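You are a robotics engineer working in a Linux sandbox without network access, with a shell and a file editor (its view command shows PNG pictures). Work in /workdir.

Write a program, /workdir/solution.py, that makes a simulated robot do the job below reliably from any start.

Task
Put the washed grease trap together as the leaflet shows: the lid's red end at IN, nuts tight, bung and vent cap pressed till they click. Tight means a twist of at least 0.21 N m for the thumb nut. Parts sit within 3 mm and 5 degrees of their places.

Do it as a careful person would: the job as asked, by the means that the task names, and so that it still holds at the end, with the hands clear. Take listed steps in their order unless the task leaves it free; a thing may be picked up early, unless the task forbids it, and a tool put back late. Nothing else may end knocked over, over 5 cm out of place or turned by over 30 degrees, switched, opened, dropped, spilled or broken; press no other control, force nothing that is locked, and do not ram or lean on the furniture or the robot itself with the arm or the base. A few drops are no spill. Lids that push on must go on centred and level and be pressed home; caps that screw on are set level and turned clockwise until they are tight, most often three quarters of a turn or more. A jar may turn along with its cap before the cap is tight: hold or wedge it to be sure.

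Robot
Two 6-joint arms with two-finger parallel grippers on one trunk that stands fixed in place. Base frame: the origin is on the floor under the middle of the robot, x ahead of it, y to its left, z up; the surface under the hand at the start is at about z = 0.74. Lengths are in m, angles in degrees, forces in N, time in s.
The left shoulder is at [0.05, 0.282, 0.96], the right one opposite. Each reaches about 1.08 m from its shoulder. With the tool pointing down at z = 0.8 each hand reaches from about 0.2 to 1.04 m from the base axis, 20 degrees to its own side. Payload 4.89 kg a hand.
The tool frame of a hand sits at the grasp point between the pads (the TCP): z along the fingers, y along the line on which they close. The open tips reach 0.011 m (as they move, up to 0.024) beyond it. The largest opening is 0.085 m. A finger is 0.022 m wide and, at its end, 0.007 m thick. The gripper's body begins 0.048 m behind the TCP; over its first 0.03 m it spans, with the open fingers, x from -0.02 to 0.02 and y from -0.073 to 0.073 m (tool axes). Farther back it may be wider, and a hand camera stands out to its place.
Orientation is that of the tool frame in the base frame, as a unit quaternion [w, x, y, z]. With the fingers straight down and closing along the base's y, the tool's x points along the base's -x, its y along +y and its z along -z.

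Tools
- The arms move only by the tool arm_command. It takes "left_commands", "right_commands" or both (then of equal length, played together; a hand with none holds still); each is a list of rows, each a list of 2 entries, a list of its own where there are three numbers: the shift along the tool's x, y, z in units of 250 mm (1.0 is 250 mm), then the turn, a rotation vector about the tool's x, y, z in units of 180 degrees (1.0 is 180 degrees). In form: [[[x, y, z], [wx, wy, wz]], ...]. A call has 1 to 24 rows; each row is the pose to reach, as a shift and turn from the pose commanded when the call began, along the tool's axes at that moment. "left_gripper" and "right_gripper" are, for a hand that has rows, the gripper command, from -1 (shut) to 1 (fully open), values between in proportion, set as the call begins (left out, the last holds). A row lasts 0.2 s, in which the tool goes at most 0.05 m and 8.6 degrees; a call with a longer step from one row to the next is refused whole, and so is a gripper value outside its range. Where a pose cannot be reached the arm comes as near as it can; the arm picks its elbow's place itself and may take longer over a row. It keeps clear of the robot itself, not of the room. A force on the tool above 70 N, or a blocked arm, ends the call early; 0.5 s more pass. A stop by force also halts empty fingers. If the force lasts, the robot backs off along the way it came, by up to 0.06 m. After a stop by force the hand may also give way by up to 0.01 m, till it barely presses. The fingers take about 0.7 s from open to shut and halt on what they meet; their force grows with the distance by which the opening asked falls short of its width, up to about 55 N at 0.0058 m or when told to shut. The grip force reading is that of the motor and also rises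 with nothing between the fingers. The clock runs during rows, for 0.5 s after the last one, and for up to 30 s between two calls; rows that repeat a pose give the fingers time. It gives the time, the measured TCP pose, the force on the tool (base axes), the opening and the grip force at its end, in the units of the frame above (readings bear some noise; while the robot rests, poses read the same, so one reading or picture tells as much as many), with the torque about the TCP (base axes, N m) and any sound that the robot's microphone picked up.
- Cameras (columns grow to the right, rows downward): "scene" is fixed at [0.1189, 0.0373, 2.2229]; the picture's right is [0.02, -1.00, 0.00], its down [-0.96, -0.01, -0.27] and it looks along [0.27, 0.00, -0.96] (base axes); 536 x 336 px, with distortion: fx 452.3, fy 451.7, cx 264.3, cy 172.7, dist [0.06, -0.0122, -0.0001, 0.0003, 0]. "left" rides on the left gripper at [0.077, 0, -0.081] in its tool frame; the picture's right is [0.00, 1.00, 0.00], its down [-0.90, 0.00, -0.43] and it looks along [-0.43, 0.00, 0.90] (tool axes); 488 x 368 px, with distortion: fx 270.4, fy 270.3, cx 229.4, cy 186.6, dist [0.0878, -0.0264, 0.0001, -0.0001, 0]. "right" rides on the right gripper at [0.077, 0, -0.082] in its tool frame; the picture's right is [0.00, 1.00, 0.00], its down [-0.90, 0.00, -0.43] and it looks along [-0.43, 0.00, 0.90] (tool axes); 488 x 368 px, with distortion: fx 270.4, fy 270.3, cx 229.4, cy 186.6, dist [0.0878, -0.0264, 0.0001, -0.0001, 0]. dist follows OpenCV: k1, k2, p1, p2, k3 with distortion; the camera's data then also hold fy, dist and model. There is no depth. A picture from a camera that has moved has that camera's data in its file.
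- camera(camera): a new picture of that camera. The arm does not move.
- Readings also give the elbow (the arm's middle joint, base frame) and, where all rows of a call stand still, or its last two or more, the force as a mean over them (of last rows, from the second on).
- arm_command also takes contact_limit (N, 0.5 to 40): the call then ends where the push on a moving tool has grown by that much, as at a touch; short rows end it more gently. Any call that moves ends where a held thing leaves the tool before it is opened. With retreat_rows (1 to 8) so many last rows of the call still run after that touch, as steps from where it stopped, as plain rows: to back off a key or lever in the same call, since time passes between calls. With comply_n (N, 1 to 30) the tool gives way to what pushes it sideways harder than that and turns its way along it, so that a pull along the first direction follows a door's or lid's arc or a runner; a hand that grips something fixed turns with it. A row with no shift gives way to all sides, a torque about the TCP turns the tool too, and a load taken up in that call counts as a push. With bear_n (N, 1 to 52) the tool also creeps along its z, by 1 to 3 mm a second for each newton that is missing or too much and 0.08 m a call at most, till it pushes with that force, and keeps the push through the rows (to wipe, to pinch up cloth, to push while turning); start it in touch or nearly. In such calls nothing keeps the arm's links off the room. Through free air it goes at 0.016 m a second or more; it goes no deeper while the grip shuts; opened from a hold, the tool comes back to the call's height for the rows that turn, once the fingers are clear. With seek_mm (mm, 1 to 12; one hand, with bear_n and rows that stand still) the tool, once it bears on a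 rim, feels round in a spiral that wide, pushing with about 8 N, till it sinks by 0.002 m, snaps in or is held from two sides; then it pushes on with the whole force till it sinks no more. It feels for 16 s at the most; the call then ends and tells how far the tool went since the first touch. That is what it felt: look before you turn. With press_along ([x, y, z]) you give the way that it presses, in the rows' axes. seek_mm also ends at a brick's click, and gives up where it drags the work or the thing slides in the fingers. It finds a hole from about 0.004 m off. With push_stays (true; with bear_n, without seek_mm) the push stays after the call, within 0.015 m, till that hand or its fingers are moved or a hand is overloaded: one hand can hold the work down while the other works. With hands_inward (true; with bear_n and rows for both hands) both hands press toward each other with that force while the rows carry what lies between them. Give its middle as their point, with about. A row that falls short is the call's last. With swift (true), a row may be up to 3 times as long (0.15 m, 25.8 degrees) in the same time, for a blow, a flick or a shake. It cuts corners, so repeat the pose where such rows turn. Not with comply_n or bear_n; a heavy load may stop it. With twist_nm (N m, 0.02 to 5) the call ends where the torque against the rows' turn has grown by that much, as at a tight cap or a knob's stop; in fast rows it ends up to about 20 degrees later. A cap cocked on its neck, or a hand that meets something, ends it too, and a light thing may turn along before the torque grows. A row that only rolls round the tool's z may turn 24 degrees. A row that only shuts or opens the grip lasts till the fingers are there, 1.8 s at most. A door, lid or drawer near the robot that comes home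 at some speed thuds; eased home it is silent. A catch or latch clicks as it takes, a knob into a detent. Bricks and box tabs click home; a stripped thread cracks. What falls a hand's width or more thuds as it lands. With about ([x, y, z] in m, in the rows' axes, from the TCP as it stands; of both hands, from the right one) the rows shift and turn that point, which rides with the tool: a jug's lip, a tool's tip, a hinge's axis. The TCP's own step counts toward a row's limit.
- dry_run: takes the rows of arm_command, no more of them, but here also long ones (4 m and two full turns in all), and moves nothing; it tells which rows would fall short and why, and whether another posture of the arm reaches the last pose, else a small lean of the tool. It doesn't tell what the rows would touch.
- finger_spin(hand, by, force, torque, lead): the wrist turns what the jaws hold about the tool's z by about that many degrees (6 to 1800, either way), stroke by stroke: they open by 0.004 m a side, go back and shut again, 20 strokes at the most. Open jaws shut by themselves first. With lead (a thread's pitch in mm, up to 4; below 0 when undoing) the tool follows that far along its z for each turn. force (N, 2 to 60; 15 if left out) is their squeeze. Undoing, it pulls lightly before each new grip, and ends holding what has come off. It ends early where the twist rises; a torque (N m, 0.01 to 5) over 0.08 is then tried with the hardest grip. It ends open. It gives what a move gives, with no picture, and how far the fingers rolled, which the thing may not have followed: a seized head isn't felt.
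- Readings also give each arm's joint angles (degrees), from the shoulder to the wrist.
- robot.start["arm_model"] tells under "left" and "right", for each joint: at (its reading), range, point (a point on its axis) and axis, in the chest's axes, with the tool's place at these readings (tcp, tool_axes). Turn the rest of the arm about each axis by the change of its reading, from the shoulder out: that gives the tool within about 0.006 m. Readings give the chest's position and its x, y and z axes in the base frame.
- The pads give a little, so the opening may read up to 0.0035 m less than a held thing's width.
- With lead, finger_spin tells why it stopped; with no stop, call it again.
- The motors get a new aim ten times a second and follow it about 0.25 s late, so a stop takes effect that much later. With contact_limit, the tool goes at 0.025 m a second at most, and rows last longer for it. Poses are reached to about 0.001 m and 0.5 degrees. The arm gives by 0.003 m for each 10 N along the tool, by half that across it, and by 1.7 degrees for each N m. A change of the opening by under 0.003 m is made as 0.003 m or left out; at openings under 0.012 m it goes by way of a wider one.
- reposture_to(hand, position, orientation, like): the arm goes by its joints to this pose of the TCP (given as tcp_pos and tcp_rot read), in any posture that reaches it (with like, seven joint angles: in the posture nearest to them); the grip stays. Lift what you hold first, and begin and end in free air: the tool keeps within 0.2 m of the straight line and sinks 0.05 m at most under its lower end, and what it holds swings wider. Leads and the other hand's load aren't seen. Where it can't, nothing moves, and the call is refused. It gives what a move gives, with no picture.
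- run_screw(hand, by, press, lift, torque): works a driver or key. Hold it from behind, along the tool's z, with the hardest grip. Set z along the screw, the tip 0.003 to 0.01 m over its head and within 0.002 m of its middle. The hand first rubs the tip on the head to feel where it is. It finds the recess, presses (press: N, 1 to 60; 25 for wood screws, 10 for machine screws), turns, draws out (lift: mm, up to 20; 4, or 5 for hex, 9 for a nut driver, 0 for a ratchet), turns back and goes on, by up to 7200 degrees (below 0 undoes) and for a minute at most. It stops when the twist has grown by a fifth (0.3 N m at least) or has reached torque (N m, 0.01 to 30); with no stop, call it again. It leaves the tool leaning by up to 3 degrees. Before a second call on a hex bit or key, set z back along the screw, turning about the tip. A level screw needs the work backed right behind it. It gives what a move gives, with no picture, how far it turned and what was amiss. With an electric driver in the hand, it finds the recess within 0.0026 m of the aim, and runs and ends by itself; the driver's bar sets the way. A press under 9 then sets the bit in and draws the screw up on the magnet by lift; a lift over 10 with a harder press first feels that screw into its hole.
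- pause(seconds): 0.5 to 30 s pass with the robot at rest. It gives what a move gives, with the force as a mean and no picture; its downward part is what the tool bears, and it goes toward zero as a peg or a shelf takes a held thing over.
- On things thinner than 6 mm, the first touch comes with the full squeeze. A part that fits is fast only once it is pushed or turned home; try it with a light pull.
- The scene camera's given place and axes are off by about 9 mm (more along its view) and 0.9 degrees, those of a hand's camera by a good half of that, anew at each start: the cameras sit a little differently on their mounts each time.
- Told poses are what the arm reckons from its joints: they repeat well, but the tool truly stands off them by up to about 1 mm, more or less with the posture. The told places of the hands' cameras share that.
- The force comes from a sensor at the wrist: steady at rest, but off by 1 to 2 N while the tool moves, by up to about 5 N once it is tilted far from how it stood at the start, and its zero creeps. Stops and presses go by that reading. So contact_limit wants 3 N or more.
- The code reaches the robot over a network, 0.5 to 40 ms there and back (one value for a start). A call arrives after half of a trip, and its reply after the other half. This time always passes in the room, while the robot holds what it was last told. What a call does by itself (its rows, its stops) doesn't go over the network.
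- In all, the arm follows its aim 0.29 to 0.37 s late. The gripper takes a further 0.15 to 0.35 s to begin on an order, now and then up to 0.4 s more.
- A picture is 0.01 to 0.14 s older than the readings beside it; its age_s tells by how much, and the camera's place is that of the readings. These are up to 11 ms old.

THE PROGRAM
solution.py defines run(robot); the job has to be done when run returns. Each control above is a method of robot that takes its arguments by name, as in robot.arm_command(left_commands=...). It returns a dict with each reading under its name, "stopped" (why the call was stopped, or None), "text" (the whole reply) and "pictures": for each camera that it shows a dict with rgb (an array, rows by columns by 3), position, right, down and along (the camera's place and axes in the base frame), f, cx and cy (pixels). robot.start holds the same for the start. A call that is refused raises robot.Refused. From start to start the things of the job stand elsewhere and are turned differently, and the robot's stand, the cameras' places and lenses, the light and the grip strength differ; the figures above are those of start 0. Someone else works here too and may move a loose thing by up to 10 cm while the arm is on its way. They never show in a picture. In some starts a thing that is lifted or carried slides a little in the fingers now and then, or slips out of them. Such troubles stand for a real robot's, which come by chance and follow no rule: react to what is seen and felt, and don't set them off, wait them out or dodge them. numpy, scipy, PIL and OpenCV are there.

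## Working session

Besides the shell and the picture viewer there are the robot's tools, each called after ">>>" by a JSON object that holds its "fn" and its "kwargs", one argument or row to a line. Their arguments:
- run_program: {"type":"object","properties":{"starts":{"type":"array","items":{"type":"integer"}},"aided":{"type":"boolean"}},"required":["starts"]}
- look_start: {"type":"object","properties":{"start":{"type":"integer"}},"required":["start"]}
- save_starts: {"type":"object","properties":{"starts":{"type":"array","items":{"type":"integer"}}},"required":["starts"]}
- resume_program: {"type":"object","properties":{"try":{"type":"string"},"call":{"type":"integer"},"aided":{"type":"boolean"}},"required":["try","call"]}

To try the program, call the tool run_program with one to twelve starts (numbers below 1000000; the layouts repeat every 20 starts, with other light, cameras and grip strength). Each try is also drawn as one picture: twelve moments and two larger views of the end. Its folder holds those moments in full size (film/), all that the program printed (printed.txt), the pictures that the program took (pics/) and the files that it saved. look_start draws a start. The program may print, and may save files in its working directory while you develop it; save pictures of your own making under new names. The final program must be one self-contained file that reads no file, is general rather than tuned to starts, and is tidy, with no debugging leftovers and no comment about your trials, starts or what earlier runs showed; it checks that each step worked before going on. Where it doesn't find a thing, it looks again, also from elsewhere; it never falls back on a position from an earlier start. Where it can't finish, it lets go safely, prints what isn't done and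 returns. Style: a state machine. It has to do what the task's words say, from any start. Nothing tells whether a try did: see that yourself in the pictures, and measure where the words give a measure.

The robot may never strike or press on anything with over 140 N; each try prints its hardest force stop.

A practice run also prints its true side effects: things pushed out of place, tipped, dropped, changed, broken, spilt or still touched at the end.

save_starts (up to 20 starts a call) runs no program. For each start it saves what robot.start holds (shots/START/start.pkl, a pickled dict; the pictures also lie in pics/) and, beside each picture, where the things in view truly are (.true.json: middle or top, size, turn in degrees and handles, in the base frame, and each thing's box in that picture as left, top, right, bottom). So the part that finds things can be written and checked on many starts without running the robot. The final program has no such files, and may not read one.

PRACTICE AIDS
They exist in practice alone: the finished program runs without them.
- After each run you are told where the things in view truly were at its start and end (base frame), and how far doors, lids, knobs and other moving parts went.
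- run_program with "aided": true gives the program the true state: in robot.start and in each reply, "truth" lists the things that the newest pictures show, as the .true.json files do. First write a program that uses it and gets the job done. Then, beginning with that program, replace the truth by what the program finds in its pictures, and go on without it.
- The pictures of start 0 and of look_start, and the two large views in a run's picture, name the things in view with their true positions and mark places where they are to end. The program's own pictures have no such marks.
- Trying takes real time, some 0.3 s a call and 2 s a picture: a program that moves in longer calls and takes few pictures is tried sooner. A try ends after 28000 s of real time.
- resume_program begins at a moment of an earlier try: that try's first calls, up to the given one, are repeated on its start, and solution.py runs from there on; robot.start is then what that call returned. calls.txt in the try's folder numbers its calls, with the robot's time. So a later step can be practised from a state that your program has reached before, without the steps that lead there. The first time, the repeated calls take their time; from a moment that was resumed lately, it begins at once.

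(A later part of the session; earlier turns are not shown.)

>>> {"fn": "run_program", "kwargs": {
  "starts": [20,120,140,335,341,343,346,347,353,355],
  "aided": true
}}

```text
start 20: the program ran to its end; ended at 505 s after 297 calls; force stops 0; side effects: none; picture: runs/020_start20/film.png
truly, at the start (base frame, m): grease trap tank middle [0.61, 0.131, 0.819], turned -80.0 degrees; baffle plate middle [0.695, -0.255, 0.811], turned -80.0 degrees; weir plate middle [0.688, -0.214, 0.811], turned -80.0 degrees; baffle plate middle [0.702, -0.294, 0.811], turned -80.0 degrees; scrap basket middle [0.656, -0.122, 0.787], turned -83.0 degrees; standpipe middle [0.515, -0.189, 0.772], turned 74.0 degrees; pipe hood middle [0.41, -0.14, 0.764], turned -2.0 degrees; grease trap lid middle [0.559, 0.474, 0.764], turned 165.0 degrees; thumb nut middle [0.446, 0.275, 0.748], turned -107.0 degrees; thumb nut middle [0.441, 0.214, 0.748], turned 73.0 degrees; thumb nut middle [0.371, 0.23, 0.748], turned 106.0 degrees; thumb nut middle [0.409, 0.096, 0.748], turned 72.0 degrees; inspection bung middle [0.424, -0.009, 0.75], turned 79.0 degrees; vent cap middle [0.407, -0.076, 0.752], turned -14.0 degrees; baffle holder middle [0.695, -0.253, 0.758], turned -80.0 degrees; filter cup middle [0.635, -0.42, 0.755], turned -90.0 degrees
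truly, at the end (base frame, m): grease trap tank middle [0.61, 0.131, 0.819], turned -80.0 degrees; baffle plate middle [0.695, -0.255, 0.811], turned -80.0 degrees; weir plate middle [0.688, -0.214, 0.811], turned -80.0 degrees; baffle plate middle [0.702, -0.294, 0.811], turned -80.0 degrees; scrap basket middle [0.656, -0.122, 0.787], turned -83.0 degrees; standpipe middle [0.513, -0.191, 0.772], turned 75.0 degrees; pipe hood middle [0.412, -0.142, 0.764], turned -2.0 degrees; grease trap lid middle [0.559, 0.474, 0.764], turned 165.0 degrees; thumb nut middle [0.446, 0.275, 0.748], turned -107.0 degrees; thumb nut middle [0.441, 0.214, 0.748], turned 73.0 degrees; thumb nut middle [0.371, 0.229, 0.748], turned 105.0 degrees; thumb nut middle [0.41, 0.095, 0.748], turned 73.0 degrees; inspection bung middle [0.425, -0.012, 0.75], turned 80.0 degrees; vent cap middle [0.409, -0.078, 0.752], turned -16.0 degrees; bearing ring middle [0.525, -0.38, 0.744], turned -90.0 degrees; baffle holder middle [0.695, -0.253, 0.758], turned -80.0 degrees
25 lifts

start 120: the program ran to its end; ended at 514 s after 313 calls; force stops 0; side effects: none; picture: runs/020_start120/film.png
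truly, at the start (base frame, m): grease trap tank middle [0.61, 0.13, 0.819], turned -80.0 degrees; baffle plate middle [0.695, -0.255, 0.811], turned -81.0 degrees; weir plate middle [0.688, -0.214, 0.811], turned -81.0 degrees; baffle plate middle [0.702, -0.295, 0.811], turned -81.0 degrees; scrap basket middle [0.656, -0.122, 0.787], turned -83.0 degrees; standpipe middle [0.515, -0.189, 0.772], turned 74.0 degrees; pipe hood middle [0.41, -0.141, 0.764], turned -2.0 degrees; grease trap lid middle [0.559, 0.474, 0.764], turned 165.0 degrees; thumb nut middle [0.447, 0.275, 0.748], turned -107.0 degrees; thumb nut middle [0.441, 0.213, 0.748], turned 73.0 degrees; thumb nut middle [0.371, 0.229, 0.748], turned 106.0 degrees; thumb nut middle [0.409, 0.096, 0.748], turned 72.0 degrees; inspection bung middle [0.424, -0.009, 0.75], turned 79.0 degrees; vent cap middle [0.407, -0.076, 0.752], turned -14.0 degrees; baffle holder middle [0.695, -0.253, 0.758], turned -81.0 degrees; bearing ring middle [0.525, -0.38, 0.744], turned -90.0 degrees
truly, at the end (base frame, m): grease trap tank middle [0.61, 0.13, 0.819], turned -80.0 degrees; baffle plate middle [0.695, -0.255, 0.811], turned -81.0 degrees; weir plate middle [0.688, -0.214, 0.811], turned -81.0 degrees; baffle plate middle [0.702, -0.295, 0.811], turned -81.0 degrees; scrap basket middle [0.656, -0.122, 0.787], turned -83.0 degrees; standpipe middle [0.512, -0.134, 0.772], turned 75.0 degrees; pipe hood middle [0.408, -0.141, 0.764], turned -2.0 degrees; grease trap lid middle [0.559, 0.474, 0.764], turned 165.0 degrees; thumb nut middle [0.447, 0.275, 0.748], turned -107.0 degrees; thumb nut middle [0.441, 0.213, 0.748], turned 73.0 degrees; thumb nut middle [0.371, 0.23, 0.748], turned 105.0 degrees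; thumb nut middle [0.411, 0.096, 0.748], turned 74.0 degrees; inspection bung middle [0.423, -0.007, 0.75], turned 80.0 degrees; vent cap middle [0.405, -0.076, 0.752], turned -16.0 degrees
27 lifts

start 140: the program ran to its end; ended at 512 s after 318 calls; force stops 0; side effects: none; picture: runs/020_start140/film.png
truly, at the start (base frame, m): grease trap tank middle [0.61, 0.13, 0.819], turned -80.0 degrees; baffle plate middle [0.695, -0.255, 0.811], turned -81.0 degrees; weir plate middle [0.688, -0.214, 0.811], turned -81.0 degrees; baffle plate middle [0.702, -0.295, 0.811], turned -81.0 degrees; scrap basket middle [0.656, -0.122, 0.787], turned -83.0 degrees; standpipe middle [0.515, -0.189, 0.772], turned 74.0 degrees; pipe hood middle [0.41, -0.141, 0.764], turned -2.0 degrees; grease trap lid middle [0.559, 0.474, 0.764], turned 165.0 degrees; thumb nut middle [0.447, 0.275, 0.748], turned -107.0 degrees; thumb nut middle [0.441, 0.213, 0.748], turned 73.0 degrees; thumb nut middle [0.371, 0.229, 0.748], turned 106.0 degrees; thumb nut middle [0.409, 0.096, 0.748], turned 72.0 degrees; inspection bung middle [0.424, -0.009, 0.75], turned 79.0 degrees; vent cap middle [0.407, -0.076, 0.752], turned -14.0 degrees; bearing ring middle [0.525, -0.38, 0.744], turned -90.0 degrees; knurled nut middle [0.445, -0.38, 0.749], turned 90.0 degrees
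truly, at the end (base frame, m): grease trap tank middle [0.61, 0.13, 0.819], turned -80.0 degrees; baffle plate middle [0.695, -0.255, 0.811], turned -81.0 degrees; weir plate middle [0.688, -0.214, 0.811], turned -81.0 degrees; baffle plate middle [0.702, -0.295, 0.811], turned -81.0 degrees; scrap basket middle [0.656, -0.122, 0.787], turned -83.0 degrees; pipe hood middle [0.41, -0.143, 0.764], turned -2.0 degrees; grease trap lid middle [0.559, 0.474, 0.764], turned 165.0 degrees; thumb nut middle [0.447, 0.275, 0.748], turned -107.0 degrees; thumb nut middle [0.441, 0.213, 0.748], turned 73.0 degrees; thumb nut middle [0.371, 0.236, 0.748], turned 105.0 degrees; thumb nut middle [0.409, 0.095, 0.748], turned 74.0 degrees; inspection bung middle [0.365, -0.04, 0.75], turned 116.0 degrees; vent cap middle [0.414, -0.075, 0.752], turned 2.0 degrees; bearing ring middle [0.525, -0.38, 0.744], turned -90.0 degrees; baffle holder middle [0.695, -0.253, 0.758], turned -81.0 degrees; bearing ring middle [0.525, -0.45, 0.744], turned -90.0 degrees
no pinch standpipe 0.0423
no pinch vent cap 0.0292
no pinch vent cap 0.0292
24 lifts

start 335: the program ran to its end; ended at 519 s after 291 calls; force stops 0; side effects: none; picture: runs/020_start335/film.png
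truly, at the start (base frame, m): grease trap tank middle [0.632, 0.298, 0.819], turned 55.0 degrees; baffle plate middle [0.685, -0.148, 0.811], turned -82.0 degrees; weir plate middle [0.68, -0.107, 0.811], turned -82.0 degrees; baffle plate middle [0.691, -0.188, 0.811], turned -82.0 degrees; scrap basket middle [0.581, 0.011, 0.787], turned 110.0 degrees; standpipe middle [0.403, -0.065, 0.772], turned -134.0 degrees; pipe hood middle [0.526, -0.157, 0.764], turned -7.0 degrees; grease trap lid middle [0.573, 0.621, 0.764], turned -2.0 degrees; thumb nut middle [0.406, 0.418, 0.748], turned -119.0 degrees; thumb nut middle [0.406, 0.331, 0.748], turned -45.0 degrees; thumb nut middle [0.395, 0.266, 0.748], turned 3.0 degrees; thumb nut middle [0.386, 0.207, 0.748], turned 57.0 degrees; inspection bung middle [0.405, 0.137, 0.75], turned 87.0 degrees; vent cap middle [0.379, 0.078, 0.752], turned -30.0 degrees; baffle holder middle [0.685, -0.146, 0.758], turned -82.0 degrees; bearing ring middle [0.525, -0.28, 0.744], turned -90.0 degrees
truly, at the end (base frame, m): grease trap tank middle [0.632, 0.298, 0.819], turned 55.0 degrees; baffle plate middle [0.685, -0.148, 0.811], turned -82.0 degrees; weir plate middle [0.68, -0.107, 0.811], turned -82.0 degrees; baffle plate middle [0.691, -0.188, 0.811], turned -82.0 degrees; scrap basket middle [0.581, 0.011, 0.787], turned 110.0 degrees; standpipe middle [0.404, -0.067, 0.772], turned -135.0 degrees; pipe hood middle [0.526, -0.157, 0.764], turned -7.0 degrees; grease trap lid middle [0.573, 0.621, 0.764], turned -2.0 degrees; thumb nut middle [0.405, 0.418, 0.748], turned -119.0 degrees; thumb nut middle [0.405, 0.331, 0.748], turned -45.0 degrees; thumb nut middle [0.395, 0.266, 0.748], turned 3.0 degrees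; thumb nut middle [0.385, 0.208, 0.748], turned 57.0 degrees; inspection bung middle [0.403, 0.138, 0.75], turned 87.0 degrees; vent cap middle [0.381, 0.079, 0.752], turned -31.0 degrees
no pinch standpipe 0.0425
23 lifts

start 341: the program ran to its end; ended at 501 s after 296 calls; force stops 0; side effects: none; picture: runs/020_start341/film.png
truly, at the start (base frame, m): grease trap tank middle [0.57, 0.189, 0.819], turned -83.0 degrees; baffle plate middle [0.596, -0.213, 0.811], turned -96.0 degrees; weir plate middle [0.6, -0.172, 0.811], turned -96.0 degrees; baffle plate middle [0.592, -0.253, 0.811], turned -96.0 degrees; scrap basket middle [0.617, -0.062, 0.787], turned -103.0 degrees; standpipe middle [0.37, -0.221, 0.772], turned 21.0 degrees; pipe hood middle [0.46, -0.081, 0.764], turned -140.0 degrees; grease trap lid middle [0.485, 0.529, 0.764], turned -5.0 degrees; thumb nut middle [0.383, 0.366, 0.748], turned -16.0 degrees; thumb nut middle [0.395, 0.313, 0.748], turned 1.0 degrees; thumb nut middle [0.414, 0.202, 0.748], turned 89.0 degrees; thumb nut middle [0.322, 0.2, 0.748], turned -57.0 degrees; inspection bung middle [0.39, 0.062, 0.75], turned 80.0 degrees; vent cap middle [0.388, -0.109, 0.752], turned 30.0 degrees; baffle holder middle [0.596, -0.211, 0.758], turned -96.0 degrees; grease trap leaflet middle [0.867, 0.137, 0.873], turned -95.0 degrees
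truly, at the end (base frame, m): grease trap tank middle [0.57, 0.189, 0.819], turned -83.0 degrees; baffle plate middle [0.596, -0.213, 0.811], turned -96.0 degrees; weir plate middle [0.6, -0.172, 0.811], turned -96.0 degrees; baffle plate middle [0.592, -0.253, 0.811], turned -96.0 degrees; scrap basket middle [0.617, -0.062, 0.787], turned -103.0 degrees; standpipe middle [0.371, -0.221, 0.772], turned 20.0 degrees; pipe hood middle [0.492, -0.004, 0.764], turned -140.0 degrees; grease trap lid middle [0.485, 0.529, 0.764], turned -5.0 degrees; thumb nut middle [0.38, 0.362, 0.748], turned -15.0 degrees; thumb nut middle [0.395, 0.313, 0.748], turned 1.0 degrees; thumb nut middle [0.414, 0.202, 0.748], turned 89.0 degrees; thumb nut middle [0.319, 0.196, 0.748], turned -56.0 degrees; inspection bung middle [0.388, 0.058, 0.75], turned 79.0 degrees; vent cap middle [0.388, -0.109, 0.752], turned 30.0 degrees; baffle holder middle [0.596, -0.211, 0.758], turned -96.0 degrees; bearing ring middle [0.475, -0.33, 0.744], turned -90.0 degrees
23 lifts

start 343: the program ran to its end; ended at 513 s after 303 calls; force stops 0; side effects: none; picture: runs/020_start343/film.png
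truly, at the start (base frame, m): grease trap tank middle [0.544, 0.196, 0.819], turned -89.0 degrees; baffle plate middle [0.6, -0.21, 0.811], turned -117.0 degrees; weir plate middle [0.619, -0.172, 0.811], turned -117.0 degrees; baffle plate middle [0.582, -0.246, 0.811], turned -117.0 degrees; scrap basket middle [0.573, -0.048, 0.787], turned -88.0 degrees; standpipe middle [0.371, -0.011, 0.772], turned -77.0 degrees; pipe hood middle [0.441, -0.116, 0.764], turned -47.0 degrees; grease trap lid middle [0.512, 0.517, 0.764], turned -5.0 degrees; thumb nut middle [0.359, 0.328, 0.748], turned 101.0 degrees; thumb nut middle [0.393, 0.271, 0.748], turned 173.0 degrees; thumb nut middle [0.339, 0.241, 0.748], turned 101.0 degrees; thumb nut middle [0.387, 0.15, 0.748], turned 103.0 degrees; inspection bung middle [0.357, 0.065, 0.75], turned -4.0 degrees; vent cap middle [0.317, -0.108, 0.752], turned 80.0 degrees; baffle holder middle [0.601, -0.208, 0.758], turned -117.0 degrees; bearing ring middle [0.475, -0.33, 0.744], turned -90.0 degrees
truly, at the end (base frame, m): grease trap tank middle [0.544, 0.196, 0.819], turned -89.0 degrees; baffle plate middle [0.6, -0.21, 0.811], turned -117.0 degrees; weir plate middle [0.619, -0.172, 0.811], turned -117.0 degrees; baffle plate middle [0.582, -0.246, 0.811], turned -117.0 degrees; scrap basket middle [0.573, -0.048, 0.787], turned -88.0 degrees; standpipe middle [0.372, -0.011, 0.772], turned -76.0 degrees; pipe hood middle [0.442, -0.115, 0.764], turned -47.0 degrees; grease trap lid middle [0.512, 0.517, 0.764], turned -5.0 degrees; thumb nut middle [0.359, 0.328, 0.748], turned 104.0 degrees; thumb nut middle [0.393, 0.271, 0.748], turned 173.0 degrees; thumb nut middle [0.337, 0.241, 0.748], turned 102.0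 degrees; thumb nut middle [0.387, 0.15, 0.748], turned 103.0 degrees; inspection bung middle [0.357, 0.065, 0.75], turned -3.0 degrees; vent cap middle [0.317, -0.108, 0.752], turned 81.0 degrees; baffle holder middle [0.601, -0.208, 0.758], turned -117.0 degrees; knurled nut middle [0.395, -0.33, 0.749], turned 90.0 degrees
25 lifts

start 346: the program ran to its end; ended at 518 s after 315 calls; force stops 0; side effects: none; picture: runs/020_start346/film.png
truly, at the start (base frame, m): grease trap tank middle [0.537, 0.138, 0.819], turned -87.0 degrees; baffle plate middle [0.594, -0.247, 0.811], turned -60.0 degrees; weir plate middle [0.573, -0.211, 0.811], turned -60.0 degrees; baffle plate middle [0.614, -0.282, 0.811], turned -60.0 degrees; scrap basket middle [0.531, -0.097, 0.787], turned -96.0 degrees; standpipe middle [0.395, -0.167, 0.772], turned 89.0 degrees; pipe hood middle [0.425, -0.253, 0.764], turned 105.0 degrees; grease trap lid middle [0.546, 0.475, 0.764], turned -163.0 degrees; thumb nut middle [0.379, 0.291, 0.748], turned 37.0 degrees; thumb nut middle [0.355, 0.231, 0.748], turned -84.0 degrees; thumb nut middle [0.362, 0.155, 0.748], turned -55.0 degrees; thumb nut middle [0.354, 0.089, 0.748], turned -16.0 degrees; inspection bung middle [0.36, 0.013, 0.75], turned 130.0 degrees; vent cap middle [0.381, -0.085, 0.752], turned -144.0 degrees; baffle holder middle [0.593, -0.246, 0.758], turned -60.0 degrees; filter cup middle [0.585, -0.42, 0.755], turned -90.0 degrees
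truly, at the end (base frame, m): grease trap tank middle [0.537, 0.138, 0.819], turned -87.0 degrees; baffle plate middle [0.594, -0.247, 0.811], turned -60.0 degrees; weir plate middle [0.573, -0.211, 0.811], turned -60.0 degrees; baffle plate middle [0.614, -0.282, 0.811], turned -60.0 degrees; scrap basket middle [0.531, -0.097, 0.787], turned -96.0 degrees; standpipe middle [0.393, -0.167, 0.772], turned 88.0 degrees; pipe hood middle [0.424, -0.253, 0.764], turned 105.0 degrees; grease trap lid middle [0.546, 0.475, 0.764], turned -163.0 degrees; thumb nut middle [0.381, 0.292, 0.748], turned 40.0 degrees; thumb nut middle [0.354, 0.233, 0.748], turned -83.0 degrees; thumb nut middle [0.362, 0.156, 0.748], turned -55.0 degrees; thumb nut middle [0.354, 0.089, 0.748], turned -15.0 degrees; inspection bung middle [0.361, 0.011, 0.75], turned 131.0 degrees; vent cap middle [0.324, -0.045, 0.752], turned -145.0 degrees
no pinch vent cap 0.0255
25 lifts

start 347: the program ran to its end; ended at 508 s after 291 calls; force stops 0; side effects: none; picture: runs/020_start347/film.png
truly, at the start (base frame, m): grease trap tank middle [0.596, 0.164, 0.819], turned 5.0 degrees; baffle plate middle [0.589, -0.213, 0.811], turned -80.0 degrees; weir plate middle [0.582, -0.172, 0.811], turned -80.0 degrees; baffle plate middle [0.596, -0.252, 0.811], turned -80.0 degrees; scrap basket middle [0.664, -0.049, 0.787], turned -100.0 degrees; standpipe middle [0.45, -0.009, 0.772], turned -47.0 degrees; pipe hood middle [0.376, -0.202, 0.764], turned -171.0 degrees; grease trap lid middle [0.517, 0.509, 0.764], turned -172.0 degrees; thumb nut middle [0.464, 0.334, 0.748], turned 109.0 degrees; thumb nut middle [0.374, 0.276, 0.748], turned -27.0 degrees; thumb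 nut middle [0.342, 0.211, 0.748], turned -78.0 degrees; thumb nut middle [0.323, 0.15, 0.748], turned 141.0 degrees; inspection bung middle [0.349, 0.057, 0.75], turned 94.0 degrees; vent cap middle [0.329, -0.094, 0.752], turned -41.0 degrees; baffle holder middle [0.589, -0.211, 0.758], turned -80.0 degrees; bearing ring middle [0.475, -0.33, 0.744], turned -90.0 degrees
truly, at the end (base frame, m): grease trap tank middle [0.596, 0.164, 0.819], turned 5.0 degrees; baffle plate middle [0.589, -0.213, 0.811], turned -80.0 degrees; weir plate middle [0.582, -0.172, 0.811], turned -80.0 degrees; baffle plate middle [0.596, -0.252, 0.811], turned -80.0 degrees; scrap basket middle [0.664, -0.049, 0.787], turned -100.0 degrees; standpipe middle [0.451, -0.009, 0.772], turned -46.0 degrees; pipe hood middle [0.376, -0.202, 0.764], turned -171.0 degrees; grease trap lid middle [0.517, 0.509, 0.764], turned -172.0 degrees; thumb nut middle [0.464, 0.335, 0.748], turned 107.0 degrees; thumb nut middle [0.373, 0.277, 0.748], turned -27.0 degrees; thumb nut middle [0.341, 0.211, 0.748], turned -76.0 degrees; thumb nut middle [0.323, 0.15, 0.748], turned 141.0 degrees; inspection bung middle [0.349, 0.057, 0.75], turned 94.0 degrees; vent cap middle [0.379, -0.059, 0.752], turned -45.0 degrees
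no pinch vent cap 0.0259
26 lifts

start 353: the program ran to its end; ended at 503 s after 293 calls; force stops 0; side effects: none; picture: runs/020_start353/film.png
truly, at the start (base frame, m): grease trap tank middle [0.611, 0.234, 0.819], turned -90.0 degrees; baffle plate middle [0.605, -0.153, 0.811], turned -121.0 degrees; weir plate middle [0.627, -0.117, 0.811], turned -121.0 degrees; baffle plate middle [0.584, -0.187, 0.811], turned -121.0 degrees; scrap basket middle [0.596, 0.011, 0.787], turned -90.0 degrees; standpipe middle [0.485, -0.066, 0.772], turned 173.0 degrees; pipe hood middle [0.405, -0.119, 0.764], turned 58.0 degrees; grease trap lid middle [0.549, 0.55, 0.764], turned 11.0 degrees; thumb nut middle [0.472, 0.378, 0.748], turned 78.0 degrees; thumb nut middle [0.417, 0.332, 0.748], turned 70.0 degrees; thumb nut middle [0.398, 0.278, 0.748], turned -40.0 degrees; thumb nut middle [0.404, 0.221, 0.748], turned 30.0 degrees; inspection bung middle [0.46, 0.054, 0.75], turned -80.0 degrees; vent cap middle [0.386, 0.131, 0.752], turned -50.0 degrees; baffle holder middle [0.606, -0.151, 0.758], turned -121.0 degrees; bearing ring middle [0.525, -0.28, 0.744], turned -90.0 degrees
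truly, at the end (base frame, m): grease trap tank middle [0.611, 0.234, 0.819], turned -90.0 degrees; baffle plate middle [0.605, -0.153, 0.811], turned -121.0 degrees; weir plate middle [0.627, -0.117, 0.811], turned -121.0 degrees; baffle plate middle [0.584, -0.187, 0.811], turned -121.0 degrees; scrap basket middle [0.596, 0.011, 0.787], turned -90.0 degrees; standpipe middle [0.485, -0.066, 0.772], turned 173.0 degrees; pipe hood middle [0.406, -0.119, 0.764], turned 58.0 degrees; grease trap lid middle [0.549, 0.55, 0.764], turned 11.0 degrees; thumb nut middle [0.472, 0.378, 0.748], turned 78.0 degrees; thumb nut middle [0.416, 0.331, 0.748], turned 72.0 degrees; thumb nut middle [0.399, 0.279, 0.748], turned -42.0 degrees; thumb nut middle [0.404, 0.222, 0.748], turned 30.0 degrees; inspection bung middle [0.462, 0.054, 0.75], turned -79.0 degrees; vent cap middle [0.385, 0.133, 0.752], turned -50.0 degrees; baffle holder middle [0.606, -0.151, 0.758], turned -121.0 degrees; knurled nut middle [0.445, -0.28, 0.749], turned 90.0 degrees
25 lifts

start 355: the program ran to its end; ended at 505 s after 299 calls; force stops 0; side effects: none; picture: runs/020_start355/film.png
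truly, at the start (base frame, m): grease trap tank middle [0.632, 0.298, 0.819], turned 55.0 degrees; baffle plate middle [0.685, -0.148, 0.811], turned -82.0 degrees; weir plate middle [0.68, -0.107, 0.811], turned -82.0 degrees; baffle plate middle [0.691, -0.188, 0.811], turned -82.0 degrees; scrap basket middle [0.581, 0.011, 0.787], turned 110.0 degrees; standpipe middle [0.403, -0.065, 0.772], turned -134.0 degrees; pipe hood middle [0.526, -0.157, 0.764], turned -7.0 degrees; grease trap lid middle [0.573, 0.621, 0.764], turned -2.0 degrees; thumb nut middle [0.406, 0.418, 0.748], turned -119.0 degrees; thumb nut middle [0.406, 0.331, 0.748], turned -45.0 degrees; thumb nut middle [0.395, 0.266, 0.748], turned 3.0 degrees; thumb nut middle [0.386, 0.207, 0.748], turned 57.0 degrees; inspection bung middle [0.405, 0.137, 0.75], turned 87.0 degrees; vent cap middle [0.379, 0.078, 0.752], turned -30.0 degrees; baffle holder middle [0.685, -0.146, 0.758], turned -82.0 degrees; bearing ring middle [0.525, -0.28, 0.744], turned -90.0 degrees
truly, at the end (base frame, m): grease trap tank middle [0.632, 0.298, 0.819], turned 55.0 degrees; baffle plate middle [0.685, -0.148, 0.811], turned -82.0 degrees; weir plate middle [0.68, -0.107, 0.811], turned -82.0 degrees; baffle plate middle [0.691, -0.188, 0.811], turned -82.0 degrees; scrap basket middle [0.581, 0.011, 0.787], turned 110.0 degrees; standpipe middle [0.402, -0.064, 0.772], turned -135.0 degrees; pipe hood middle [0.526, -0.155, 0.764], turned -8.0 degrees; grease trap lid middle [0.573, 0.621, 0.764], turned -2.0 degrees; thumb nut middle [0.405, 0.418, 0.748], turned -119.0 degrees; thumb nut middle [0.406, 0.332, 0.748], turned -45.0 degrees; thumb nut middle [0.395, 0.266, 0.748], turned 3.0 degrees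; thumb nut middle [0.386, 0.206, 0.748], turned 57.0 degrees; inspection bung middle [0.407, 0.139, 0.75], turned 86.0 degrees; vent cap middle [0.381, 0.079, 0.752], turned -31.0 degrees
26 lifts
```

```bash
cd /workdir; wc -l src/*.py; cat dev/build.sh
```

```text
   99 src/10_head.py
  265 src/20_view.py
  172 src/30_parts.py
   77 src/40_search.py
  255 src/50_arm.py
  137 src/60_plan.py
  574 src/70_job.py
 1579 total
#!/bin/bash
cd /workdir; cat src/*.py > solution.py; cp solution.py dev/core.py
for n in "$@"; do [ -f dev/$n.py ] && cat dev/$n.py >> solution.py || cat dev/h_$n.py >> solution.py; done
python3 -c "import ast;ast.parse(open('solution.py').read())"
```

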